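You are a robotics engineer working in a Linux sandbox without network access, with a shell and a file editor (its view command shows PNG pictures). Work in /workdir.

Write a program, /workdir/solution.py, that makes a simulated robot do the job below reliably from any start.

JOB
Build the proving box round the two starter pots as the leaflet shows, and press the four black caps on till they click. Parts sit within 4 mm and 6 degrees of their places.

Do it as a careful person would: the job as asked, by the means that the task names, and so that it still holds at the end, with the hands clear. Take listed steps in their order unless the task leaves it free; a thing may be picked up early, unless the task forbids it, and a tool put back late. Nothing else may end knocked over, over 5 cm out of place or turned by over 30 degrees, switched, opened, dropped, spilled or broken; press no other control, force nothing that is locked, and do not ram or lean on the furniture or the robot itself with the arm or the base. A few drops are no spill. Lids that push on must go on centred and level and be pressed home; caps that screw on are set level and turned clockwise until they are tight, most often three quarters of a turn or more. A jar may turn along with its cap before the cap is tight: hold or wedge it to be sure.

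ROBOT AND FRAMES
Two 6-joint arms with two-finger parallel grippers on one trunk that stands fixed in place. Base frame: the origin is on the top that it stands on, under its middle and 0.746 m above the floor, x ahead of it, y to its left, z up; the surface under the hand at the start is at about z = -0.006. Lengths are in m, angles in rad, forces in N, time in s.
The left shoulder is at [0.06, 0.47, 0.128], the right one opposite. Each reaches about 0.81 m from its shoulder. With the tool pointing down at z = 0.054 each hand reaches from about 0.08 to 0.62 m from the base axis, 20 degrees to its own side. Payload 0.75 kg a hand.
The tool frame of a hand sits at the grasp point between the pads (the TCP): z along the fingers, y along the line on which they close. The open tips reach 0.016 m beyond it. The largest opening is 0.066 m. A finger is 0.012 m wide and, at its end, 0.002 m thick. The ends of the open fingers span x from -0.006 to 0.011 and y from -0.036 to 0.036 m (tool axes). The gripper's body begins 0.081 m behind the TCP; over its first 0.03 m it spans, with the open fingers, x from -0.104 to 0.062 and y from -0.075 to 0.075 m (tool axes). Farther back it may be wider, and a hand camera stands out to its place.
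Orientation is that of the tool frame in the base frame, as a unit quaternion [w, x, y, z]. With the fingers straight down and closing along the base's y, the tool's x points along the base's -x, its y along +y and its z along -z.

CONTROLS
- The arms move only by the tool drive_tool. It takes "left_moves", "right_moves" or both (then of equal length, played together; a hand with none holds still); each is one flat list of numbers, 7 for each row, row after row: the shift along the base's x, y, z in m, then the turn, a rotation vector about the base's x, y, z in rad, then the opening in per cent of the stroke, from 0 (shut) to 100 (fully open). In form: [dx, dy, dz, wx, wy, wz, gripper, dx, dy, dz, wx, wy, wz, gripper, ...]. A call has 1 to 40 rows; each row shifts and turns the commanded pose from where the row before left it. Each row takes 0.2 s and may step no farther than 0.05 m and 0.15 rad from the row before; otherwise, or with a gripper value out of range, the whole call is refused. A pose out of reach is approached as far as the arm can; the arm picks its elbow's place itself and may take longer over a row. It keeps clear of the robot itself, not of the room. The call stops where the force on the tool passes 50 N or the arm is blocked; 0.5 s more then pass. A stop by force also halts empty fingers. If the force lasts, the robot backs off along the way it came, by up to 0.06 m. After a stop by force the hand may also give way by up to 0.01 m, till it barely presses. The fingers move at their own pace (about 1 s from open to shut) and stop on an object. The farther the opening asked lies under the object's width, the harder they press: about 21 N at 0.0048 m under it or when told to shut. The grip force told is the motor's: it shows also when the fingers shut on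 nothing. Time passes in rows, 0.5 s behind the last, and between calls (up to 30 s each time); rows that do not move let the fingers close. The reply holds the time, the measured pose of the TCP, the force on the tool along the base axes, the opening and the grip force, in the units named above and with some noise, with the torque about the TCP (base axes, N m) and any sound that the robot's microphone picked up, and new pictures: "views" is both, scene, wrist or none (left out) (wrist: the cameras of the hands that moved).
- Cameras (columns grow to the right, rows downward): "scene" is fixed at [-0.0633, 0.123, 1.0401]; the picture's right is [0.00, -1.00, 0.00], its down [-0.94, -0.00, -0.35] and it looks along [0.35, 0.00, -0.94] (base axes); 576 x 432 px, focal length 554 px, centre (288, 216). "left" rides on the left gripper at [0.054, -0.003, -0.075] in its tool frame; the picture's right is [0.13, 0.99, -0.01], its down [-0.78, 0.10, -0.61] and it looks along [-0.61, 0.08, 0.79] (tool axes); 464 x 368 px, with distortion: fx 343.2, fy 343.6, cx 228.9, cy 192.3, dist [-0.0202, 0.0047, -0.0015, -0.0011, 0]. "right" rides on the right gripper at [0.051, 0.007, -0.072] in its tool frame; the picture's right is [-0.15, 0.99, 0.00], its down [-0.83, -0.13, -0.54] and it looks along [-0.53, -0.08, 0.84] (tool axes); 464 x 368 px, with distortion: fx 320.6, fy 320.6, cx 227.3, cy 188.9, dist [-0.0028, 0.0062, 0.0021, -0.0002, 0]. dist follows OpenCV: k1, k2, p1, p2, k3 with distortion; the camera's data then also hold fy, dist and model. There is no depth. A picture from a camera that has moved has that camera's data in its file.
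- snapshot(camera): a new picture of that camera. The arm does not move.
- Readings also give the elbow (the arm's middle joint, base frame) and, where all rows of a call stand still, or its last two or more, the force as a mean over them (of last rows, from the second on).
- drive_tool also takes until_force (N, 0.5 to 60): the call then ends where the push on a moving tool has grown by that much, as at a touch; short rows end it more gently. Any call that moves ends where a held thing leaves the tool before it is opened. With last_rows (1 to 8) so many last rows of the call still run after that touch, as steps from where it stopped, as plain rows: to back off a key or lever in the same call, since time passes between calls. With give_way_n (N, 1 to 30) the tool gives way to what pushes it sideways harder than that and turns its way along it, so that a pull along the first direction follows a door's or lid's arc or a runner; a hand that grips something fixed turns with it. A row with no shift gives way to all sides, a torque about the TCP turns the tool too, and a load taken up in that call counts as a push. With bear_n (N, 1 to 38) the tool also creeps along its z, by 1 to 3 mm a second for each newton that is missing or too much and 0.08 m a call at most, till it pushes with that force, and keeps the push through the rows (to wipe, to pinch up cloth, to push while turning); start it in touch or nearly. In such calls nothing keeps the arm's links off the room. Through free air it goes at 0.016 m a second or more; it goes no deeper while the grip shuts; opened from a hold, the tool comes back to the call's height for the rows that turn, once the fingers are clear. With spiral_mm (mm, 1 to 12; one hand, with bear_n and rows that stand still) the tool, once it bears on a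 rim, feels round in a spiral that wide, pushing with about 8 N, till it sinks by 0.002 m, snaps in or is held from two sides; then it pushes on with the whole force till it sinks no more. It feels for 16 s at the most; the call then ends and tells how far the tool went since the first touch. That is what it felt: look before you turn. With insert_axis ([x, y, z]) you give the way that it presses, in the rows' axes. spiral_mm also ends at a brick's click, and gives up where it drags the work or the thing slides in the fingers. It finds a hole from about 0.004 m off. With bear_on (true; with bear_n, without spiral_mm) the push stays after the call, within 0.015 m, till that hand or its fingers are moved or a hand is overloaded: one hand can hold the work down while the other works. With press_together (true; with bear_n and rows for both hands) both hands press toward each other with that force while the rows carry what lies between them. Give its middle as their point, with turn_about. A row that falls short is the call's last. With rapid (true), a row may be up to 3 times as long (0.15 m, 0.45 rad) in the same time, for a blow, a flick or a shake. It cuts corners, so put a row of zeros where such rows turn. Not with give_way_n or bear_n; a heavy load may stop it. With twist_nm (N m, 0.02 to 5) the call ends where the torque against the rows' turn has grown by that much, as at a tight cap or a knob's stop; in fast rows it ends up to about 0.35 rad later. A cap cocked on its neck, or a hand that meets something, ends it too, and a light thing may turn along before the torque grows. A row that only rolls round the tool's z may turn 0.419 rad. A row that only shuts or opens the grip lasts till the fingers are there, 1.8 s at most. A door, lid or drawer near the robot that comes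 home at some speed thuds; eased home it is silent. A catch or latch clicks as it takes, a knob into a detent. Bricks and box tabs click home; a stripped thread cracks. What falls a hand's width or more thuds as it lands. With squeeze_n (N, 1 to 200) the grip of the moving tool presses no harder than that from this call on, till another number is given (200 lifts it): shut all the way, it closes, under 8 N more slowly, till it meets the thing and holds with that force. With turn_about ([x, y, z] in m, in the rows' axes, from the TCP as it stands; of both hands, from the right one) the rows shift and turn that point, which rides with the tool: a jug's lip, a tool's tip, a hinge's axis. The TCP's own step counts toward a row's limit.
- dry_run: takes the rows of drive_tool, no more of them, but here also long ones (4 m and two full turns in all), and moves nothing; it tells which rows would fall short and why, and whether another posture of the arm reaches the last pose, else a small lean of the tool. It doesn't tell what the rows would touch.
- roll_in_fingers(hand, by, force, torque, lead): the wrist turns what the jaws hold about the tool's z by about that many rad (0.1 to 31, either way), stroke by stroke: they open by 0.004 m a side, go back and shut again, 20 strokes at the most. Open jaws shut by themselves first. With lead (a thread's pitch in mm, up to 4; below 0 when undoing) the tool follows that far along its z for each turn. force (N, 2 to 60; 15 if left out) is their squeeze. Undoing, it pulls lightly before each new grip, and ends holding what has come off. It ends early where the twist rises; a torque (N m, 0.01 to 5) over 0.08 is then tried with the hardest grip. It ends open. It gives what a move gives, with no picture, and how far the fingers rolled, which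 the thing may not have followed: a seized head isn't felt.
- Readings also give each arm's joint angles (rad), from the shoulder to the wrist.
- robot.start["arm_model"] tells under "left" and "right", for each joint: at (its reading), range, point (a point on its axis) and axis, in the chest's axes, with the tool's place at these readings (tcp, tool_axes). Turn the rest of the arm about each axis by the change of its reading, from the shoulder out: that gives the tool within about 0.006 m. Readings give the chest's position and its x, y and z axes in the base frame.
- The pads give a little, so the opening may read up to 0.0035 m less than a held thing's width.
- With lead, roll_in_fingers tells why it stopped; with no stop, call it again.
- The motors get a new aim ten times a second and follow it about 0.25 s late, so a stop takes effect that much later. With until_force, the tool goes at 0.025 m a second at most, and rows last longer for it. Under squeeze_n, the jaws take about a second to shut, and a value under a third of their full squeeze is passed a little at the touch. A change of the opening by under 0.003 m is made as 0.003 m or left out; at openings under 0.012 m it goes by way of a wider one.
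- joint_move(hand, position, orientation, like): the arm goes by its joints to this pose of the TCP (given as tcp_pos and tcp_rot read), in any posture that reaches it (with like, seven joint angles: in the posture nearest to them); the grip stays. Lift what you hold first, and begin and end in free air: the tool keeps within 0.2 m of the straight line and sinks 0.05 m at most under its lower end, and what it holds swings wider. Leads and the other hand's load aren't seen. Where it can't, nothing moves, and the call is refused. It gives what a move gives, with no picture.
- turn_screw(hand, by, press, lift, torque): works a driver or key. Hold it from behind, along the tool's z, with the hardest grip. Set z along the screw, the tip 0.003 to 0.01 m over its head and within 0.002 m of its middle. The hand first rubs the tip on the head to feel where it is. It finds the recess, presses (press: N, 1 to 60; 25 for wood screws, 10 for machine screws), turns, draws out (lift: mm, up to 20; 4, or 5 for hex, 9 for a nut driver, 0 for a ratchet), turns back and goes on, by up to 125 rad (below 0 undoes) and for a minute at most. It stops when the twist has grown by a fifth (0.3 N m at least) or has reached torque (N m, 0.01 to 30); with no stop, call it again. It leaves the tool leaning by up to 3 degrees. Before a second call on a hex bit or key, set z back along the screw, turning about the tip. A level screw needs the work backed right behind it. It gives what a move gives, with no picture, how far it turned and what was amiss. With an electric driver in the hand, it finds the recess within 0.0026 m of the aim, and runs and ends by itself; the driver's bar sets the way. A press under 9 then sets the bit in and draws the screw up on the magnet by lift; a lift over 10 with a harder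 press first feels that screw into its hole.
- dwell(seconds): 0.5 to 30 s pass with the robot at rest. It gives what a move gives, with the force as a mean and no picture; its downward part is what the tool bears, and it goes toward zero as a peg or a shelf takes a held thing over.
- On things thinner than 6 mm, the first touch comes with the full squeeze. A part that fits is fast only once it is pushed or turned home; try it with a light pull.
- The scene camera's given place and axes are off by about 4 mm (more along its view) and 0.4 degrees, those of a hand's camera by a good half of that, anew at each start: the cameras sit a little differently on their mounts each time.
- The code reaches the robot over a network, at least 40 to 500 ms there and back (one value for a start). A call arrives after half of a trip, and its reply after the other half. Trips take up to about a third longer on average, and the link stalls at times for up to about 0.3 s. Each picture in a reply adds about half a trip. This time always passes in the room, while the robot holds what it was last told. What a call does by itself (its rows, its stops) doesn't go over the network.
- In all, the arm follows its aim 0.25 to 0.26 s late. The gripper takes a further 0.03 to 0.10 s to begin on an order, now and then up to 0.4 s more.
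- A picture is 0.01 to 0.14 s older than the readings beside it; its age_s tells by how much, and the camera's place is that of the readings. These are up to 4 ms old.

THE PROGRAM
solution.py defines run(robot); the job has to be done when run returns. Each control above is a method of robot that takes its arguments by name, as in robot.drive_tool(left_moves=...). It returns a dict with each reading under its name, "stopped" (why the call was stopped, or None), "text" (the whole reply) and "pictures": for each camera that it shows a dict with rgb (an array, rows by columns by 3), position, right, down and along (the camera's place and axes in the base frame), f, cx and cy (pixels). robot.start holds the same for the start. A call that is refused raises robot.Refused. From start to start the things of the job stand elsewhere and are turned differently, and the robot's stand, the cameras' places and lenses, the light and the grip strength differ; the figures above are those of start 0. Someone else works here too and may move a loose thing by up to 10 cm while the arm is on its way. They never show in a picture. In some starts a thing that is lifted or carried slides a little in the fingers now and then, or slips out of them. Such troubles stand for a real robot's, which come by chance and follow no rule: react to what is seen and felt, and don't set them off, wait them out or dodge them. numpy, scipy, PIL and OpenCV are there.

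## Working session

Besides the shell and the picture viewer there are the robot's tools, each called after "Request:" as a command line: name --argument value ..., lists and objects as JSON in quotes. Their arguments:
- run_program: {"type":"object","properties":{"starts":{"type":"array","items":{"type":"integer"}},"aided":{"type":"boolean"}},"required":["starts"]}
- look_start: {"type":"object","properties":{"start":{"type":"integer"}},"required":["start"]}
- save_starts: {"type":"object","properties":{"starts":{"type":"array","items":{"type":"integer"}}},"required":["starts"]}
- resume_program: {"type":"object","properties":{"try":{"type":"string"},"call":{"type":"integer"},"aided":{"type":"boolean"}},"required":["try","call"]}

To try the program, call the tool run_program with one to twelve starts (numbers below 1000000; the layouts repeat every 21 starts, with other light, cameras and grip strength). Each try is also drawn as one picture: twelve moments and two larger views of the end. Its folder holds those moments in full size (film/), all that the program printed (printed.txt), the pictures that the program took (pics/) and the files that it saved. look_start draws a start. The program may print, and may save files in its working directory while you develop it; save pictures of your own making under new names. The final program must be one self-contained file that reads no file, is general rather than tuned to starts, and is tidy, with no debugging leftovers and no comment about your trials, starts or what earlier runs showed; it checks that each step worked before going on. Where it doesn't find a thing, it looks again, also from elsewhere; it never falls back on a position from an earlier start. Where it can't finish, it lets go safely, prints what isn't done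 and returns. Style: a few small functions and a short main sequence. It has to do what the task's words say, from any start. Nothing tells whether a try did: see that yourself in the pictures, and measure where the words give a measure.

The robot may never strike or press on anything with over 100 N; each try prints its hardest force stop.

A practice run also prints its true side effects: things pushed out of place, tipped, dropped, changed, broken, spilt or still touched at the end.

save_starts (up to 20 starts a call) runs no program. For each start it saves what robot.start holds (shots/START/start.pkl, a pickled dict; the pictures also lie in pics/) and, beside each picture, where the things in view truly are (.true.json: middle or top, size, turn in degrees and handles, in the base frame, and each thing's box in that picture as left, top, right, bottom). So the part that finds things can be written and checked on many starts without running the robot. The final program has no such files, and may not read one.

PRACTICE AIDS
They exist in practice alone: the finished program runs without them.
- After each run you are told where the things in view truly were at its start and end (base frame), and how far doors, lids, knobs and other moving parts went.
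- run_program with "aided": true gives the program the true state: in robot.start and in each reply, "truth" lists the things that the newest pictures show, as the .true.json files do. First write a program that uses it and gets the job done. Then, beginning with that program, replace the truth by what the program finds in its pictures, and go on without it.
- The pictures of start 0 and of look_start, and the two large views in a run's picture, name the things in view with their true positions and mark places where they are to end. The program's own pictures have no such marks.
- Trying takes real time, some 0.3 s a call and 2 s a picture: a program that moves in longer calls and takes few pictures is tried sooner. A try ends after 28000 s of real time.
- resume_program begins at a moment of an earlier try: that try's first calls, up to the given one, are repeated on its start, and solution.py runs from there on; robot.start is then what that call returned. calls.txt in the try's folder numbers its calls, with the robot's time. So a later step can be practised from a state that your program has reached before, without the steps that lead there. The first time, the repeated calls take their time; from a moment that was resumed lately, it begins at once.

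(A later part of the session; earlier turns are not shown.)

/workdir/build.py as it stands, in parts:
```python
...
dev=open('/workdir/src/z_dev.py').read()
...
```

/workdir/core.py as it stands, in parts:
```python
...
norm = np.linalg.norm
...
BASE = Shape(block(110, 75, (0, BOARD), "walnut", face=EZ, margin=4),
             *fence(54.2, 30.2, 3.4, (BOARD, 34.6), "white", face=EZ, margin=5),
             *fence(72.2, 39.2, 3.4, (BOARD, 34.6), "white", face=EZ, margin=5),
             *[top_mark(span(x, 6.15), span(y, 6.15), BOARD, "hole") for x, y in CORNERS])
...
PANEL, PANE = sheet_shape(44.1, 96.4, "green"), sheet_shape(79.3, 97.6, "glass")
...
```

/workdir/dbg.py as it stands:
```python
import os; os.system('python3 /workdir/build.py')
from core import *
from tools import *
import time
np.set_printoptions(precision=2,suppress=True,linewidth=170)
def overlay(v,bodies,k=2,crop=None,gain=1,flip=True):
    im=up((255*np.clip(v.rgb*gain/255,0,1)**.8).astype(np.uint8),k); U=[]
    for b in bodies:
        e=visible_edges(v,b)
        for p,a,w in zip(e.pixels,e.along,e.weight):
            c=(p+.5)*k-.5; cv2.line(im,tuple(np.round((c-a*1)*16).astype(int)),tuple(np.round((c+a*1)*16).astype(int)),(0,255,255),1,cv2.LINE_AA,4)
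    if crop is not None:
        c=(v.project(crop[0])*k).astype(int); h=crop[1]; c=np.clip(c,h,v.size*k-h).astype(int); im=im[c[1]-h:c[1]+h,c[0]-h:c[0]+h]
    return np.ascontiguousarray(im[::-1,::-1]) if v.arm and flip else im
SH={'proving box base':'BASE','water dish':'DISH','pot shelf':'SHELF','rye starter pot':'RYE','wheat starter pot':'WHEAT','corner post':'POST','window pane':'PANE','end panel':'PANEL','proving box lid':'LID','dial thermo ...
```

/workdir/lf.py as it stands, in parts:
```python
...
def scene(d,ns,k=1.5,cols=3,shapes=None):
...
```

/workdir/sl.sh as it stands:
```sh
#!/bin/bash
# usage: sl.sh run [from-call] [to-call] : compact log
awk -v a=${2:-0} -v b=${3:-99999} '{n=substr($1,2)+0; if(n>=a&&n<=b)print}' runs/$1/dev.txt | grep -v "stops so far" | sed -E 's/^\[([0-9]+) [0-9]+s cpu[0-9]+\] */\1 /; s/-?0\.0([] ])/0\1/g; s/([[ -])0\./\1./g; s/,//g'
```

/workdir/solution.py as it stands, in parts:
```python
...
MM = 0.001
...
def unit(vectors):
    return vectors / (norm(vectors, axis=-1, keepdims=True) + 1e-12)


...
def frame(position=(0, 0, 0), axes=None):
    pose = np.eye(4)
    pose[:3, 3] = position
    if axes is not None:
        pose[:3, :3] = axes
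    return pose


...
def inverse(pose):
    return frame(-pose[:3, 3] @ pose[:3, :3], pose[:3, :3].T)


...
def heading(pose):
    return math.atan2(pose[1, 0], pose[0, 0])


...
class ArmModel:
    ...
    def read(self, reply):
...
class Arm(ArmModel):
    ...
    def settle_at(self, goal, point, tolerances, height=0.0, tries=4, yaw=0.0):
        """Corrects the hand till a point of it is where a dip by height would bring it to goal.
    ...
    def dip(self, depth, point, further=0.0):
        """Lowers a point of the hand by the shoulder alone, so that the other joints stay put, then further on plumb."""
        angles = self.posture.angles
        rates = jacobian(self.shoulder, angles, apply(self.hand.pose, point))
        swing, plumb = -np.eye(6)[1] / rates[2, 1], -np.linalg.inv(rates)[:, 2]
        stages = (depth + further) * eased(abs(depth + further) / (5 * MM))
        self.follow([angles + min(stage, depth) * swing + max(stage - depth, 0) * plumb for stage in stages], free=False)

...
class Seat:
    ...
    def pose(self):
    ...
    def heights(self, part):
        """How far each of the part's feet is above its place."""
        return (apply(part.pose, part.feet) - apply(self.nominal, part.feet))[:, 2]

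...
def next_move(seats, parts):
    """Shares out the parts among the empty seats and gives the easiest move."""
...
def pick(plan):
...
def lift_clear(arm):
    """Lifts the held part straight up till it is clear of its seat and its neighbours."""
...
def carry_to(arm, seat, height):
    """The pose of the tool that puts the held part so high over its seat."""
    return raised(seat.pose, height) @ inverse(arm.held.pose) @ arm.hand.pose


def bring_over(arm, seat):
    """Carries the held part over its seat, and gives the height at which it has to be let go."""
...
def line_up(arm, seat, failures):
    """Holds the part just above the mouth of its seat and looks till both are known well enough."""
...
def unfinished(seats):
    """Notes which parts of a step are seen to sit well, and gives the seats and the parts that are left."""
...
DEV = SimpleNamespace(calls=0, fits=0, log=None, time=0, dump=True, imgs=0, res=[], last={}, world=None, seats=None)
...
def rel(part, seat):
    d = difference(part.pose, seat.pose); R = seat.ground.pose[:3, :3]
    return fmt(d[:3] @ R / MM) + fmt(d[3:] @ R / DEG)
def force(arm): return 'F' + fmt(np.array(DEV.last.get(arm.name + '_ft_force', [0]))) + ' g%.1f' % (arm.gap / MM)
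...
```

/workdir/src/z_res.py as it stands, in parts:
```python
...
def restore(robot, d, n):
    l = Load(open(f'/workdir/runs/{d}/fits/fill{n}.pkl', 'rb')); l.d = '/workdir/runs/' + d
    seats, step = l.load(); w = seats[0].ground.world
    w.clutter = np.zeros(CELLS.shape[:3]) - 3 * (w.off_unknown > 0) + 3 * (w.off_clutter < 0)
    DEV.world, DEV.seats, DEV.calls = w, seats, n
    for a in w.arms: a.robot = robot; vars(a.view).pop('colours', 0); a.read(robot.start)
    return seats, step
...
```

View /tmp/o.png

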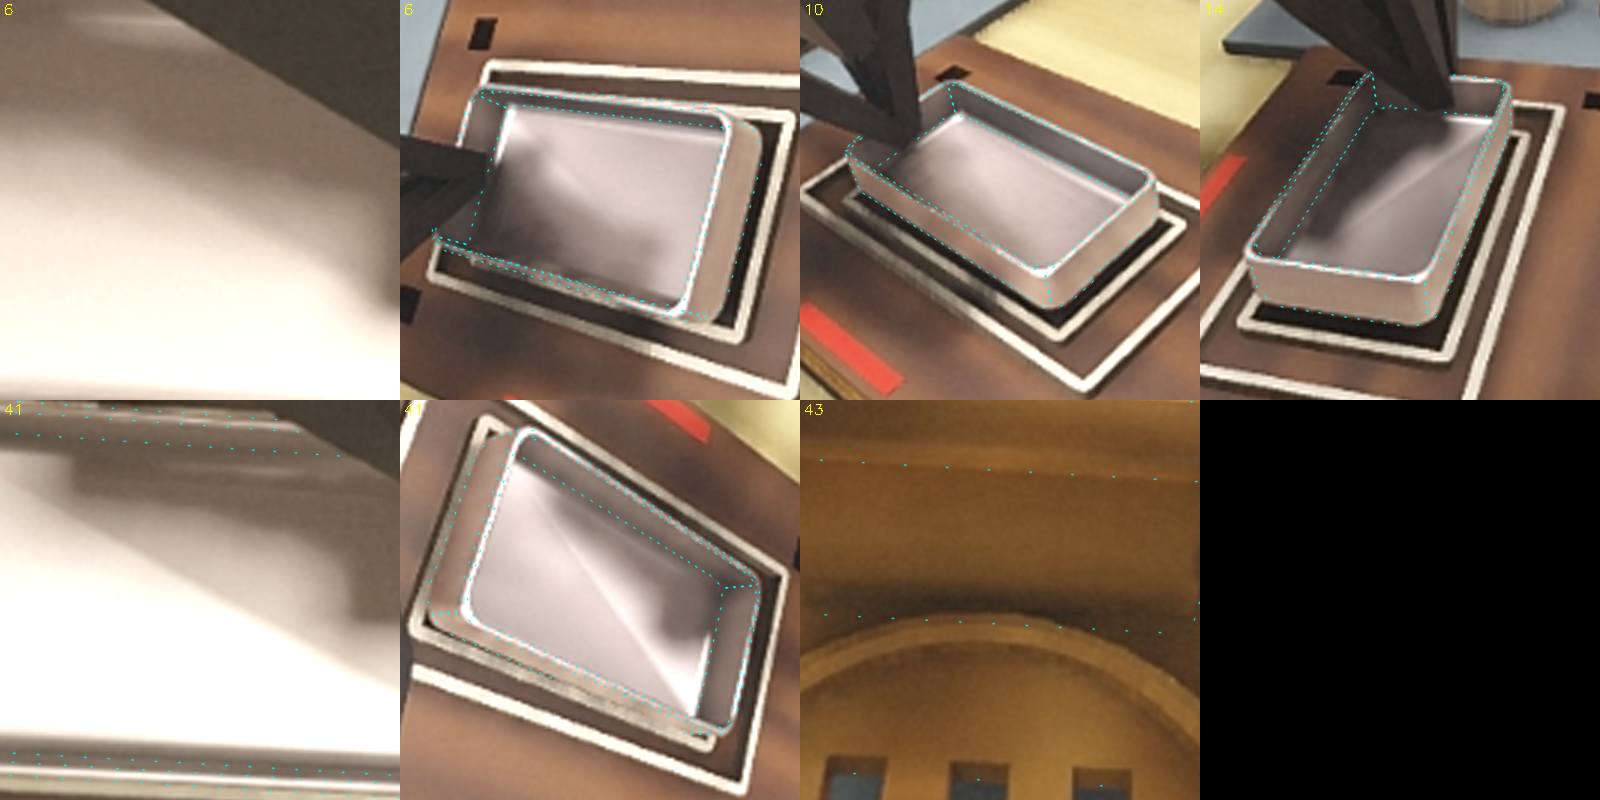

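```bash
cd /workdir && python3 t51.py 015 017 018 | grep -E "dish|shelf|'pot'"; for s in 29 31 48 61; do echo "== $s"; ./sl.sh 020_start$s | awk '/PLAN pot shelf/{exit} /PLAN|picked|hover|dipped|FINAL|TROUBLE|entered/' | cut -c1-100; done
```

```text
('pot', 0) 48 1
('pot', 1) 1 0
('pot shelf', 0) 24 1
('pot shelf', 1) 1 0
('water dish', 0) 26 4
('water dish', 1) 12 7
== 29
68 PLAN water dish left 1.24 lean 15 [76.8 226.0 -5.0]
76 picked gap 47.6 of 48.6
91 hover [1.2 0 8.8][-.3 -.5 -.2]
92 dipped [.1 -.4 .2][-.5 0 -.1] F[3.6 -7.5 10.5] g47.6
92 entered [.1 -.4 .2][-.5 0 -.1]
102 FINAL water dish OFF [5.0 -4.4 7.2][3.1 -4.0 -.2] doubt .53
102 PLAN water dish right .02 lean 0 [325.4 -104.9 24.8]
108 picked gap 47.6 of 48.6
118 hover [-.6 .9 9.1][-.2 .4 -.1]
119 dipped [.4 .2 .1][-.8 -.3 -.1] F[-4.6 -5.6 7.2] g47.6
119 entered [.4 .2 .1][-.8 -.3 -.1]
125 FINAL water dish ok [.1 -.4 -.1][-.7 -1.2 0] doubt .21
== 31
68 PLAN water dish left .02 lean 0 [317.3 456.2 1.7]
74 picked gap 55.0 of 55.1
84 hover [1.0 .6 8.3][.1 -.2 .2]
85 dipped [2.0 1.1 2.6][.1 -.3 .3] F[.8 -1.0 6.7] g55.0
92 hover [.1 .4 7.2][.2 -.7 -.1]
93 dipped [.9 1.1 2.9][.1 -.8 0] F[1.0 -.9 6.7] g55.0
102 hover [.2 .6 8.3][.3 -.6 -.1]
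103 dipped [.1 1.4 3.5][.3 -.5 -.2] F[1.0 -1.0 8.2] g54.7
114 hover [.9 .5 8.6][.4 -.3 0]
115 dipped [.4 -.2 0][0 0 0] F[-.9 -.4 3.5] g54.7
115 entered [.4 -.2 0][0 0 0]
121 FINAL water dish ok [.5 -.7 -1.4][.5 .5 0] doubt .25
== 48
68 PLAN water dish left .30 lean 8 [191.5 331.1 10]
75 picked gap 48.5 of 49.3
90 hover [.7 .6 8.9][.7 .3 .1]
91 dipped [1.3 1.6 3.2][.8 .4 .1] F[-1.7 3.9 6.6] g48.5
110 hover [.2 .4 7.9][.8 .4 .2]
111 dipped [1.3 .6 1.4][.8 .4 .2] F[-.6 1.9 4.3] g48.5
111 entered [1.3 .6 1.4][.8 .4 .2]
117 FINAL water dish ok [.9 .9 -.2][1.0 -.1 -.2] doubt .27
== 61
67 PLAN water dish left .10 lean 8 [277.6 396.9 2.6]
73 picked gap 48.8 of 49.4
74 TROUBLE it slipped out of the fingers @ lose<heed<send<follow<glide
87 PLAN water dish left .10 lean 8 [280.7 396.9 6.5]
92 picked gap 49.1 of 49.3
105 hover [1.1 .8 8.4][.3 0 .1]
106 dipped [1.7 .8 2.1][-.2 0 .2] F[-1.4 3.2 6.3] g49.1
131 hover [1.1 .1 9.5][-.8 -1.8 .1]
132 dipped [1.2 -.4 2.8][-1.2 -1.6 .1] F[.9 -1.1 6.6] g48.8
146 hover [.7 .2 7.9][.1 0 0]
147 dipped [1.6 .6 1.9][.2 -.2 0] F[.5 -1.2 6.8] g48.8
147 entered [1.6 .6 1.9][.2 -.2 0]
156 FINAL water dish OFF [1.9 .5 1.6][1.2 -2.1 0] doubt .17
156 PLAN water dish right .08 lean 15 [339.6 24.1 26.8]
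163 picked gap 48.6 of 49.4
175 hover [-.2 .2 6.6][.1 .1 -.1]
176 dipped [.1 .2 -.4][.1 .1 -.3] F[-1.6 -2.8 3.6] g48.6
176 entered [.1 .2 -.4][.1 .1 -.3]
182 FINAL water dish ok [-.5 -.2 -.3][.5 -.4 -.2] doubt .22
```

```bash
cd /workdir && cat > t66.py <<'E'
import re,glob,collections,sys
import numpy as np
np.set_printoptions(precision=1,suppress=True,linewidth=200)
D=collections.defaultdict(list);E=collections.defaultdict(list)
for f in sorted(sum([glob.glob(f'runs/{r}_start*/dev.txt') for r in sys.argv[1:]],[])):
    for l in open(f):
        n=lambda: np.array(re.findall(r'-?\d+\.\d+',l.split(']',1)[1]),float)[:6]
        if m:=re.search(r'PLAN (.*?)( \d)? (left|right) \d',l): name=m[1].split()[-1]
        if ' entered ' in l: E[name].append(n())
        if m:=re.search(r'FINAL (.*?)( \d)? ok',l): D[m[1].split()[-1]].append(n())
for T,t in((E,'entered'),(D,'final')):
  print(t)
  for k,v in T.items():
    v=np.array(v); q=[0,.5,.9,.97,1]; print('  %-12s'%k,len(v),'xy',np.quantile(np.linalg.norm(v[:,:2],axis=1),q[1:]),'z',np.quantile(v[:,2],q),'tilt',np.quantile(np.linalg.norm(v[:,3:5],axis=1),q[1:]))
E
python3 t66.py 018 020; ./sl.sh 020_start61 540 640 | cut -c1-125 | grep -v BASE | head -60
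```

```text
entered
  dish         22 xy [0.6 1.7 2.1 2.7] z [-1.2  0.1  1.6  2.6  3.9] tilt [0.5 0.8 1.3 2. ]
  shelf        19 xy [0.8 1.3 1.4 1.6] z [-0.4  0.5  1.7  2.3  2.7] tilt [0.4 0.6 1.  1.3]
  pot          38 xy [0.9 1.5 1.8 2.4] z [-0.5 -0.1  1.2  2.2  2.3] tilt [0.4 0.8 0.9 0.9]
  post         76 xy [0.4 0.6 0.8 0.9] z [ 0.7  5.5  7.3  8.5 11.8] tilt [0.6 1.2 1.4 1.6]
  panel        45 xy [0.7 1.3 1.6 2.5] z [ 3.2 84.1 91.7 94.3 95.6] tilt [0.9 1.3 1.7 2.3]
  pane         39 xy [0.8 1.4 1.7 1.8] z [ 6.4 85.6 95.8 98.  98.3] tilt [0.8 1.4 1.8 2. ]
  lid          18 xy [0.7 1.1 1.2 1.2] z [ 7.3  9.2 11.4 12.  12.1] tilt [0.7 1.  1.1 1.1]
  cap          72 xy [0.8 1.5 1.9 2.7] z [1.2 2.  2.5 3.1 3.1] tilt [0.7 1.5 1.7 2.7]
  thermometer  18 xy [0.9 1.2 1.3 1.3] z [25.6 30.5 35.8 36.7 37. ] tilt [0.9 1.2 1.6 1.9]
  table        9 xy [0.9 1.6 1.7 1.8] z [-1.   0.2  0.8  1.2  1.4] tilt [0.9 1.1 1.4 1.5]
final
  dish         19 xy [0.7 1.4 2.2 2.7] z [-1.4  0.2  1.1  1.2  1.3] tilt [0.7 1.6 1.9 2. ]
  shelf        19 xy [0.9 1.2 1.4 1.4] z [-0.2  0.3  0.7  1.1  1.4] tilt [0.4 0.6 0.9 1.2]
  pot          38 xy [0.6 1.1 1.1 1.2] z [-0.4 -0.1  0.1  0.5  1.5] tilt [0.7 1.  1.2 1.5]
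  post         76 xy [0.3 0.6 0.6 0.9] z [-0.9  0.1  0.4  0.5  0.6] tilt [0.1 0.4 0.4 0.4]
  panel        39 xy [0.3 0.7 0.8 1.1] z [-1.1  0.7  1.4  1.7  2.6] tilt [0.2 0.3 0.3 0.4]
  table        15 xy [0.9 1.9 2.7 3.3] z [-1.8  0.   2.3  2.9  3.1] tilt [0.7 1.8 2.3 2.4]
  pane         37 xy [0.3 0.5 1.  1.1] z [-1.7 -0.3  0.5  1.3  1.5] tilt [0.2 0.3 0.4 0.5]
  lid          18 xy [0.6 0.8 0.9 0.9] z [0.  0.3 0.4 0.5 0.5] tilt [0.2 0.3 0.4 0.4]
  cap          143 xy [0.3 0.6 0.7 0.9] z [-1.6  1.1  1.9  2.   2.2] tilt [0.5 0.9 1.1 1.3]
  thermometer  18 xy [0.4 0.8 1.1 1.2] z [-1.  -0.3  0.   0.4  0.8] tilt [0.4 0.9 0.9 0.9]
547 settle [3.6 -.9 4.5] -> [.3 .2 3.0] 16
547 hover [-.3 .3 95.9][-.5 .3 0]
548 dipped [-.8 -.1 83.5][-.8 -.1 -.3] F[2.8 6.8 2.5] g2.9
550 fit#133 PANE rl ok 62/97/1+ 64/96/0 64/96/0 [.1 .4 -.2] [.2 0 0]
550 entered [-1.1 -.2 83.3][-.7 .1 -.4]
551 slid [-1.0 -.1 69.4][0 .1 -.4] F[5.5 12.3 .7] g2.9
552 slid [-1.9 .8 57.7][.1 .5 -.4] F[1.1 2.4 2.7] g2.9
553 slid [-1.9 -.4 45.8][0 .6 0] F[.2 2.5 3.2] g2.9
554 slid [-1.2 .9 33.5][.1 .5 -.1] F[-.9 -2.1 1.1] g2.9
555 slid [-2.5 .5 21.9][0 .8 -.3] F[2.4 2.5 3.5] g2.9
556 slid [-2.6 1.1 13.6][.3 .8 -.2] F[-.4 1.2 5.9] g2.9
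557 slid [-2.8 1.1 9.0][.3 1.2 -.3] F[1.7 0 11.8] g2.9
558 slid [-2.1 .5 9.7][.1 .6 -.1] F[-4.1 -4.2 -5.1] g2.9
560 fit#135 PANE rl ok 54/72/2+ 55/71/1 56/72/0 [.4 1.5 .3] [1.0 -.3 0]
561 slid [-3.7 1.0 10.1][.3 1.5 -.2] F[-1.4 -2.9 6.8] g2.9
562 slid [-2.9 -.1 11.3][.1 .6 -.2] F[-2.5 -6.4 -4.3] g2.9
564 fit#137 PANE rl ok 53/68/2+ 55/68/1 55/68/0 [.3 .5 0] [.3 -.3 .1]
565 slid [-3.7 1.1 8.6][.1 1.5 -.3] F[-1.1 -.7 8.1] g2.9
566 slid [-2.7 .1 8.8][.1 .6 -.1] F[-2.3 -5.5 -5.6] g2.9
568 fit#139 PANE rl ok 56/64/2+ 59/65/1 60/65/1 [.3 0 -.2] [.2 -.2 .1]
569 slid [-3.0 1.1 7.8][.3 1.3 -.3] F[-1.3 -1.3 5.4] g2.9
570 slid [-1.8 .4 8.1][.3 .3 0] F[-3.5 -6.0 -7.6] g2.9
572 fit#141 PANE rl ok 53/64/1+ 59/61/1 58/62/0 [.3 1.2 .1] [.8 -.2 0]
577 fit#143 PANE rl ok 61/72/2+ [.6 -.1 6.7] [.1 -.3 -.1]
578 watch True [-124 89 244] doubt .67
579 fit#145 PANE l ok 62/32/3+ [.1 1.4 -.7] [.1 0 .1]
579 FINAL front pane OFF [-1.9 .3 7.8][.2 .3 -.3] doubt .46
579 PUSH front pane
584 watch True [111 -249 356] doubt .46
586 fit#147 PANE lr ok 46/86/2+ [.3 -.1 0] [.2 .2 -.2]
590 settle [-.4 -1.0 7.2] -> [-.3 .7 4.4] 3
595 bear lean7 [.2 0 .2] 0:0.5 2:0.5 6:0.2 -3:1.2
598 fit#149 PANE lr ok 48/111/4+ [.8 .6 2.7] [0 -.6 -.6]
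598 SLOW right .76 77 <genexpr>
600 watch True [219 -110 138] doubt .71
601 fit#151 PANE r ok 45/46/5+ [0 .8 2.0] [.6 -.3 .2]
601 FINAL front pane OFF [-1.6 .4 6.2][.9 .7 -.7] doubt .59
601 PLAN back pane left .26 lean 23 [293.8 32.7 31.0]
605 fit#152 PANE l ok 63/37/2+ 55/43/1 [0 0 0] [-.1 -.2 -.4]
606 settle [.9 -.2 .1] -> [.9 -.2 .1] 0
607 settle [-.3 .6 -.2] -> [-.3 .6 -.2] 0
608 picked gap 2.9 of 3.8
610 fit#153 PANE l ok 52/41/1+ 52/41/1 54/41/0 [.2 -.1 .3] [-.6 0 .2]
612 watch True [70 -159 262] doubt 2.34
614 fit#155 PANE lr ok 58/126/4+ 58/126/2 59/126/1 [.1 3.5 2.9] [1.0 -.1 .1]
614 over back pane early 0
617 fit#157 PANE lr ok 57/137/1+ 57/137/1 58/134/0 [-.2 -.8 -.1] [-.4 .1 0]
617 lined doubt .36
623 settle [-1.7 -.5 1.2] -> [.1 -.2 5.7] 6
623 hover [.2 .2 98.5][.4 -.2 -.3]
624 dipped [0 .4 86.4][0 .2 -.7] F[7.2 -8.8 3.1] g2.9
626 fit#159 PANE lr ok 57/135/1+ 57/135/1 57/135/1 [-.2 0 0] [.1 0 0]
626 entered [-.1 .2 86.2][0 .3 -.5]
627 slid [.5 -.1 71.3][.1 0 -.4] F[10 -11.9 2.1] g2.9
628 slid [.2 -.5 57.1][.1 .1 -.5] F[7.8 -10.2 3.4] g2.9
629 slid [.7 1.6 42.7][.5 -.2 -.6] F[3.0 -3.8 2.6] g2.9
630 slid [-.1 .6 29.6][0 0 -.1] F[1.4 -1.8 2.7] g2.9
631 slid [-.3 .4 17.9][.1 0 -.2] F[.5 -1.0 2.6] g2.9
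632 slid [.3 .2 6.7][.2 -.2 -.2] F[.5 -.6 3.3] g2.9
633 slid [.3 -.3 .2][.1 -.2 -.4] F[1.6 -.5 2.7] g2.9
```

```bash
cd /workdir && ./sl.sh 020_start61 636 690 | cut -c1-110 | grep -v "BASE\|settle\|watch" | head -30; python3 -c "
from lf import *
scene('020_start61',[141,143,145,147,151],k=1,cols=3,shapes=[PANEL])"
```

```text
638 fit#161 PANE lr ok 61/63/1+ [-.4 0 .2] [.3 -.1 -.1]
638 FINAL back pane ok [0 -.3 .3][.1 .3 0] doubt .73
638 PLAN front pane right .21 lean 23 [388.1 -223.7 3.4]
645 fit#162 PANE rrr ok 40/259/3+ 41/255/3 [0 .1 .7] [.2 .1 .4]
647 fit#163 PANE r ok 73/50/1+ [-.1 0 0] [0 -.1 -.3]
651 picked gap 2.9 of 3.8
653 fit#164 PANE r ok 61/40/1+ 65/42/1 64/44/1 [0 .6 1.2] [.6 0 -.1]
657 fit#166 PANE rl ok 28/111/2 53/114/5+ 56/113/2 [0 -.2 -8.5] [-2.5 .3 -.1]
657 over front pane early 0
660 fit#168 PANE rl ok 55/114/1+ 55/113/1 55/113/1 [0 .5 -.1] [.2 .1 -.1]
660 lined doubt .41
679 hover [-.2 0 96.4][-.6 0 -.1]
680 dipped [-.6 -.8 84.7][-.8 -.3 .2] F[2.8 6.1 3.2] g2.9
682 fit#170 PANE rl ok 53/109/3+ 54/110/1 55/109/1 [0 .7 .9] [.7 0 .1]
682 entered [-1.6 -.6 85.6][-1.0 .5 .2]
683 slid [.6 -.9 70.5][-.3 -.2 .1] F[6.0 11.5 1.8] g2.9
684 slid [0 .7 55.9][0 .1 -.2] F[2.9 5.4 2.3] g2.9
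685 slid [.2 .6 42.8][0 0 -.2] F[.4 1.6 3.5] g2.9
686 slid [.1 .2 29.4][-.1 0 -.3] F[.5 1.0 3.7] g2.9
687 slid [-.9 -.1 16.5][-.1 0 -.2] F[1.7 .7 2.3] g2.9
688 slid [-1.1 -.2 3.7][-.1 .2 0] F[2.0 2.7 2.7] g2.9
689 slid [-2.1 .4 .1][.1 .7 -.1] F[4.1 5.6 6.3] g2.9
```

View /tmp/o.png

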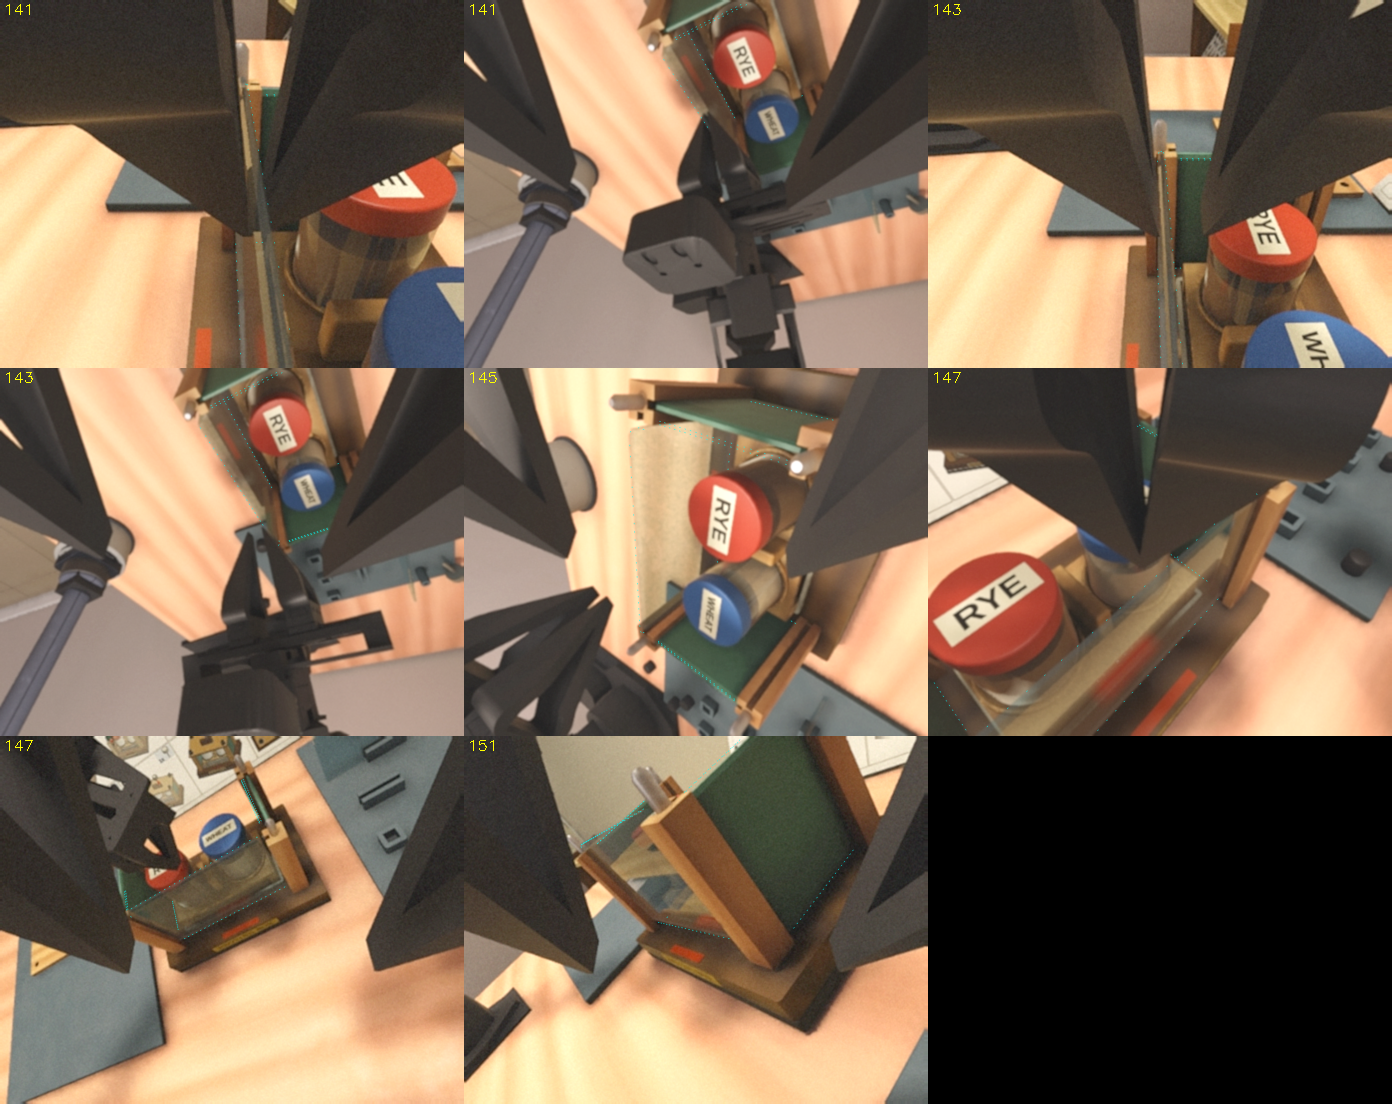

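```bash
cd /workdir && cat > t67.py <<'E'
import re,glob,collections,sys
import numpy as np
np.set_printoptions(precision=1,suppress=True,linewidth=200)
D=collections.defaultdict(list)
for f in sorted(sum([glob.glob(f'runs/{r}_start*/dev.txt') for r in sys.argv[1:]],[])):
    for l in open(f):
        n=lambda: np.array(re.findall(r'-?\d+\.\d+',l.split(']',1)[1]),float)
        if '] BASE' in l: B=n()
        if m:=re.search(r'PLAN (.*?)( \d)? (left|right) \d',l): name=m[1].split()[-1]; sh=np.array([60,470 if m[3]=='left' else -470])
        if ' hover ' in l: h=n()
        if ' dipped ' in l: d=n()
        if ' entered ' in l or 'MISSED' in l:
            o=B[:2]-sh; L=np.linalg.norm(o); a=np.radians(B[3]); o=np.array([[np.cos(a),np.sin(a)],[-np.sin(a),np.cos(a)]])@o/L; t=np.array([-o[1],o[0]])
            if name in('dish','shelf','pot'):
                k=(128-(30 if name!='pot' else 55))/L; land=h[:2]-o*k*(h[2]-4)
                D[name].append([land@o,land@t,d[:2]@o,d[:2]@t,d[2]>1.3,f[5:8]=='020',*land])
for k,v in D.items():
    v=np.array(v)
    if k=='dish': v=v[v[:,5]>0]
    for miss in(0,1):
        w=v[v[:,4]==miss]; print(k,'high' if miss else 'ok',len(w),'land r,t',w[:,:2].mean(0),w[:,:2].std(0),'dipped',w[:,2:4].mean(0),w[:,2:4].std(0),'xy',w[:,6:].mean(0))
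    print('   ',[(a,int(((v[:,0]>a)&(v[:,0]<=b)).sum()),int(v[(v[:,0]>a)&(v[:,0]<=b),4].sum())) for a,b in zip([-9,-.6,-.3,0,.3,.6],[-.6,-.3,0,.3,.6,9])])
E
python3 t67.py 015 017 018 020
```

```text
dish ok 9 land r,t [-0.  -0.1] [0.3 0.2] dipped [ 0.3 -0.1] [0.6 0.4] xy [ 0. -0.]
dish high 17 land r,t [ 0.1 -0.1] [0.5 0.5] dipped [ 1.9 -0.2] [0.8 0.9] xy [ 0.1 -0.1]
    [(-9, 1, 1), (-0.6, 4, 1), (-0.3, 8, 6), (0, 4, 2), (0.3, 8, 6), (0.6, 1, 1)]
shelf ok 30 land r,t [-0.1  0.1] [0.3 0.3] dipped [0.4 0.1] [0.6 0.5] xy [-0.1  0. ]
shelf high 5 land r,t [ 0.1 -0.1] [0.4 0.3] dipped [ 0.3 -0. ] [0.8 0.2] xy [ 0.1 -0.1]
    [(-9, 1, 0), (-0.6, 8, 1), (-0.3, 15, 2), (0, 6, 0), (0.3, 5, 2), (0.6, 0, 0)]
pot ok 62 land r,t [0. 0.] [0.4 0.5] dipped [0.4 0.1] [0.8 0.6] xy [-0.   0.1]
pot high 9 land r,t [ 0.  -0.2] [0.4 0.4] dipped [ 0.6 -0.3] [0.9 0.4] xy [ 0.1 -0.2]
    [(-9, 3, 0), (-0.6, 15, 2), (-0.3, 19, 3), (0, 15, 1), (0.3, 13, 2), (0.6, 6, 1)]
```

```bash
cd /workdir && cat src/z_res.py res.cfg build.py
```

```text
class Load(pickle.Unpickler):
    def persistent_load(s, p):
        if p[0] == 'shape': return SHAPES[p[1]]
        if p[0] == 'grips': return HANDLING[SHAPES[p[1]]][3]
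        if p[0] == 'class': return globals()[p[1]]
        if p[0] == 'img': return cv2.imread(f'{s.d}/fits/i{p[1]}.png')
        if p[0] in ('room', 'clutter'): return np.load(f'{s.d}/fits/{p[0]}.npy')
        if p[0] == 'cov':
            c = np.zeros((p[1], p[1])); c[np.ix_(p[2], p[2])] = np.frombuffer(p[3]).reshape(len(p[2]), -1); return c
def restore(robot, d, n):
    l = Load(open(f'/workdir/runs/{d}/fits/fill{n}.pkl', 'rb')); l.d = '/workdir/runs/' + d
    seats, step = l.load(); w = seats[0].ground.world
    w.clutter = np.zeros(CELLS.shape[:3]) - 3 * (w.off_unknown > 0) + 3 * (w.off_clutter < 0)
    DEV.world, DEV.seats, DEV.calls = w, seats, n
    for a in w.arms: a.robot = robot; vars(a.view).pop('colours', 0); a.read(robot.start)
    return seats, step
def run(robot):
    try: exec(open('/workdir/res.cfg').read(), globals()); main(Spy(robot))
    except Exception: log(traceback.format_exc()); print(traceback.format_exc()[-600:])
def main(robot):
    seats, step = restore(robot, '018_start28', 327)
    plan = next_move(step, unfinished(step)[1]); arm, part, seat = plan.arm, plan.part, plan.seat
    DEV.seat = seat
    pick(plan); lift_clear(arm); bring_over(arm, seat)
    out = open('exp.txt', 'w')
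    for k in range(70):
        line_up(arm, seat, int(k % 6 == 0))
        off = np.zeros(3); off[k % 2] = RANDOM.uniform(-2.4, 2.4) * MM
        foot = (inverse(arm.hand.pose) @ part.pose)[:3, 3]
        arm.settle_at(frame(seat.ground.pose[:3, :3] @ off) @ carry_to(arm, seat, seat.entry), foot, part.tolerances * (.6, 1, 1, 1, 1, .6), 4.5 * MM, 12, heading(seat.pose))
        r = [rel(part, seat)]
        arm.dip(seat.heights(part).mean() - seat.entry + 3 * MM, foot); r.append(rel(part, seat))
        arm.dip(3 * MM, foot); r.append(rel(part, seat))
        observe(arm, seat); r.append(rel(part, seat))
        print(k, '%.1f' % (seat.entry / MM), *r, force(arm), file=out, flush=True)
        arm.glide(raised(arm.hand.pose, 9 * MM), free=False)
import glob,sys,re
src=''.join(open(f).read() for f in sorted(glob.glob('/workdir/src/[a-y]_*.py')))
dev=open('/workdir/src/z_dev.py').read()
import os; open('/tmp/core%d'%os.getpid(),'w').write(src+dev); os.replace('/tmp/core%d'%os.getpid(),'/workdir/core.py')
if len(sys.argv)>1:
    extra={'final':'','dev':dev}.get(sys.argv[1]); extra=dev+open('/workdir/src/z_%s.py'%sys.argv[1]).read() if extra is None else extra
    open('/workdir/solution.py','w').write(src+extra)
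    import runpy; assert 'run' in runpy.run_path('/workdir/solution.py'); print('built', sys.argv[1])
```

```bash
cd /workdir && cat > res.cfg <<'E'
def main(robot):
    name = min(('020_start60', '020_start31'), key=lambda d: abs(float(open(f'/workdir/runs/{d}/dev.txt').read().split('PLAN')[0].split('\n')[-1].split()[1][:-1]) - robot.start['time']) + 100 * norm(restore(robot, d, 68)[0][0].ground.world.arms[0].aim[:3, 3] - robot.start['left_tcp_pos']))
    seats, step = restore(robot, name, 68)
    plan = next_move(step, unfinished(step)[1]); arm, part, seat = plan.arm, plan.part, plan.seat
    DEV.seat = seat
    pick(plan); lift_clear(arm); bring_over(arm, seat); DEV.dump = False
    out = open('exp.txt', 'w')
    for k in range(60):
        line_up(arm, seat, int(k % 7 == 0))
        bias, plumb = [(0, 1), (.6, 1), (1.2, 1), (0, 0), (.6, 0), (1.2, 0)][k % 6]
        off = bias * MM * unit((arm.shoulder - seat.pose[:3, 3]) * (1, 1, 0))
        foot = (inverse(arm.hand.pose) @ part.pose)[:3, 3]
        arm.settle_at(frame(off) @ carry_to(arm, seat, seat.entry), foot, part.tolerances, 4.5 * MM, 20, heading(seat.pose))
        r = [rel(part, seat)]
        arm.dip(seat.heights(part).mean() - seat.entry + (8 - 4 * plumb) * MM, foot, 4 * MM * plumb); r.append(rel(part, seat))
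        print(bias, plumb, *r, force(arm), file=out, flush=True)
E
python3 build.py res; ls runs/020_start31/fits/fill68.pkl runs/020_start60/fits/fill68.pkl
```

```text
built res
runs/020_start31/fits/fill68.pkl
runs/020_start60/fits/fill68.pkl
```

Request:
resume_program --try "020_start31" --call 68

```text
start 31: the program ran to its end; ended at 1194 s after 753 calls; force stops 0; side effects: warmer dish is still touched; picture: runs/021_start31/film.png
truly, at the start (base frame, m): proving box base middle [0.338, 0.07, 0.013], turned -103.0 degrees; water dish middle [0.317, 0.458, 0.013], turned 73.0 degrees; pot shelf middle [0.405, 0.412, 0.031], turned -103.0 degrees; rye starter pot middle [0.279, 0.285, 0.037], turned -103.0 degrees; wheat starter pot middle [0.371, 0.264, 0.037], turned -103.0 degrees; corner post middle [0.251, -0.091, 0.075], turned -103.0 degrees; corner post middle [0.235, -0.161, 0.075], turned -13.0 degrees; corner post middle [0.219, -0.232, 0.075], turned -103.0 degrees; corner post middle [0.203, -0.303, 0.075], turned 167.0 degrees; window pane middle [0.372, -0.177, 0.056], turned -103.0 degrees; end panel middle [0.313, -0.126, 0.056], turned -103.0 degrees; window pane middle [0.434, -0.191, 0.056], turned -103.0 degrees; end panel middle [0.283, -0.255, 0.056], turned -103.0 degrees; proving box lid middle [0.511, 0.338, 0.022], turned 76.0 degrees; dial thermometer middle [0.432, -0.331, 0.022], turned -43.0 degrees; post cap middle [0.182, -0.075, 0.014], turned -103.0 degrees
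truly, at the end (base frame, m): proving box base middle [0.338, 0.07, 0.013], turned -103.0 degrees; water dish middle [0.337, 0.07, 0.036], turned 77.0 degrees; pot shelf middle [0.405, 0.412, 0.031], turned -103.0 degrees; rye starter pot middle [0.279, 0.285, 0.037], turned -103.0 degrees; wheat starter pot middle [0.371, 0.264, 0.037], turned -103.0 degrees; corner post middle [0.251, -0.091, 0.075], turned -103.0 degrees; corner post middle [0.219, -0.232, 0.075], turned -103.0 degrees; corner post middle [0.203, -0.303, 0.075], turned 167.0 degrees; window pane middle [0.372, -0.177, 0.056], turned -103.0 degrees; end panel middle [0.313, -0.126, 0.056], turned -103.0 degrees; window pane middle [0.434, -0.191, 0.056], turned -103.0 degrees; proving box lid middle [0.511, 0.338, 0.022], turned 76.0 degrees; dial thermometer middle [0.432, -0.331, 0.022], turned -43.0 degrees; post cap middle [0.182, -0.075, 0.014], turned -103.0 degrees; post cap middle [0.127, -0.269, 0.014], turned 3.0 degrees; post cap middle [0.15, -0.216, 0.014], turned -103.0 degrees
```

Request:
resume_program --try "020_start60" --call 68

```text
start 60: the program ran to its end; ended at 981 s after 617 calls; force stops 0; side effects: warmer dish is still touched; picture: runs/022_start60/film.png
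truly, at the start (base frame, m): proving box base middle [0.343, -0.005, 0.008], turned -84.0 degrees; water dish middle [0.15, 0.317, 0.006], turned -148.0 degrees; pot shelf middle [0.301, 0.34, 0.025], turned -84.0 degrees; rye starter pot middle [0.229, 0.18, 0.031], turned -84.0 degrees; wheat starter pot middle [0.316, 0.188, 0.031], turned -84.0 degrees; corner post middle [0.32, -0.196, 0.065], turned -84.0 degrees; corner post middle [0.326, -0.261, 0.065], turned 6.0 degrees; corner post middle [0.333, -0.326, 0.065], turned -84.0 degrees; corner post middle [0.339, -0.391, 0.065], turned -174.0 degrees; window pane middle [0.447, -0.235, 0.048], turned -84.0 degrees; end panel middle [0.382, -0.208, 0.048], turned -84.0 degrees; window pane middle [0.505, -0.229, 0.048], turned -84.0 degrees; end panel middle [0.394, -0.327, 0.048], turned -84.0 degrees; proving box lid middle [0.412, 0.288, 0.017], turned 96.0 degrees; dial thermometer middle [0.496, -0.501, 0.018], turned 89.0 degrees; post cap middle [0.256, -0.202, 0.009], turned -84.0 degrees
truly, at the end (base frame, m): proving box base middle [0.343, -0.005, 0.008], turned -84.0 degrees; water dish middle [0.343, -0.005, 0.029], turned 95.0 degrees; pot shelf middle [0.301, 0.34, 0.025], turned -84.0 degrees; rye starter pot middle [0.229, 0.18, 0.031], turned -84.0 degrees; wheat starter pot middle [0.316, 0.188, 0.031], turned -84.0 degrees; corner post middle [0.32, -0.196, 0.065], turned -84.0 degrees; corner post middle [0.326, -0.261, 0.065], turned 6.0 degrees; corner post middle [0.333, -0.326, 0.065], turned -84.0 degrees; corner post middle [0.339, -0.391, 0.065], turned -174.0 degrees; window pane middle [0.447, -0.235, 0.048], turned -84.0 degrees; end panel middle [0.382, -0.208,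 0.048], turned -84.0 degrees; window pane middle [0.505, -0.229, 0.048], turned -84.0 degrees; end panel middle [0.394, -0.327, 0.048], turned -84.0 degrees; proving box lid middle [0.412, 0.288, 0.017], turned 96.0 degrees; dial thermometer middle [0.496, -0.501, 0.018], turned 89.0 degrees; post cap middle [0.256, -0.202, 0.009], turned -84.0 degrees
```

```bash
cd /workdir && python3 build.py dev; cat > t68.py <<'E'
import re,numpy as np
np.set_printoptions(precision=1,suppress=True,linewidth=200)
for d in('021_start31','022_start60'):
    A=np.array([np.array(re.findall(r'-?\d+\.?\d*',l),float) for l in open(f'runs/{d}/exp.txt')]); print(d,len(A))
    for p in(1,0):
        for b in(0,.6,1.2):
            w=A[(A[:,0]==b)&(A[:,1]==p)]; print(p,b,'hover',w[:,2:4].mean(0),'dipped',w[:,8:10].mean(0),'z',w[:,10])
E
python3 t68.py
```

```text
built dev
021_start31 60
1 0 hover [0.8 0.6] dipped [0.7 0.7] z [0.3 0.4 2.9 2.3 0.1 0.2 0.1 0.3 3.9 0.5]
1 0.6 hover [0.1 0.3] dipped [-0.4 -0.1] z [0.4 0.5 0.4 0.5 1.  0.2 0.4 0.  0.5 0.5]
1 1.2 hover [-0.3 -0.1] dipped [-0.6 -0.2] z [ 0.8 -0.1 -0.1  0.1 -0.1  0.7  0.7  0.8 -0.2  0.2]
0 0 hover [0.4 0.5] dipped [-0.3 -0.3] z [ 1.3  0.4 -0.1  1.   3.2  0.6  0.8  0.8  1.   1. ]
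0 0.6 hover [0.  0.2] dipped [-0.7 -0.5] z [1.3 0.3 0.4 3.5 2.6 1.3 0.8 3.9 1.4 3.8]
0 1.2 hover [-0.2 -0.3] dipped [-0.7 -0.9] z [ 3.7  0.7 -0.1  3.7  1.6  0.6  0.2  0.8  1.   1. ]
022_start60 60
1 0 hover [0.8 0.3] dipped [1.1 0.7] z [ 0.6  2.5  2.7  1.8  3.6  0.6  2.  -0.2  3.8  1.8]
1 0.6 hover [0.2 0.1] dipped [0.2 0. ] z [ 2.4  0.7  0.6  0.8  0.3  2.7 -0.   2.1 -0.   3.1]
1 1.2 hover [-0.3 -0.1] dipped [-0.5 -0.4] z [1.3 0.5 0.9 0.2 0.7 1.3 0.  0.4 0.6 0.7]
0 0 hover [0.7 0.4] dipped [0.  0.1] z [ 2.8  1.1  3.2  1.9  3.4  2.8 -0.4  3.8  1.4  0.2]
0 0.6 hover [0.2 0.1] dipped [-0.3  0. ] z [ 3.3 -0.1 -0.   3.5  3.6  0.8  1.   0.3  0.3  1.2]
0 1.2 hover [-0.3 -0.1] dipped [-0.8 -0.4] z [1.7 2.7 1.9 0.3 0.5 1.2 0.5 3.  1.8 0.5]
```

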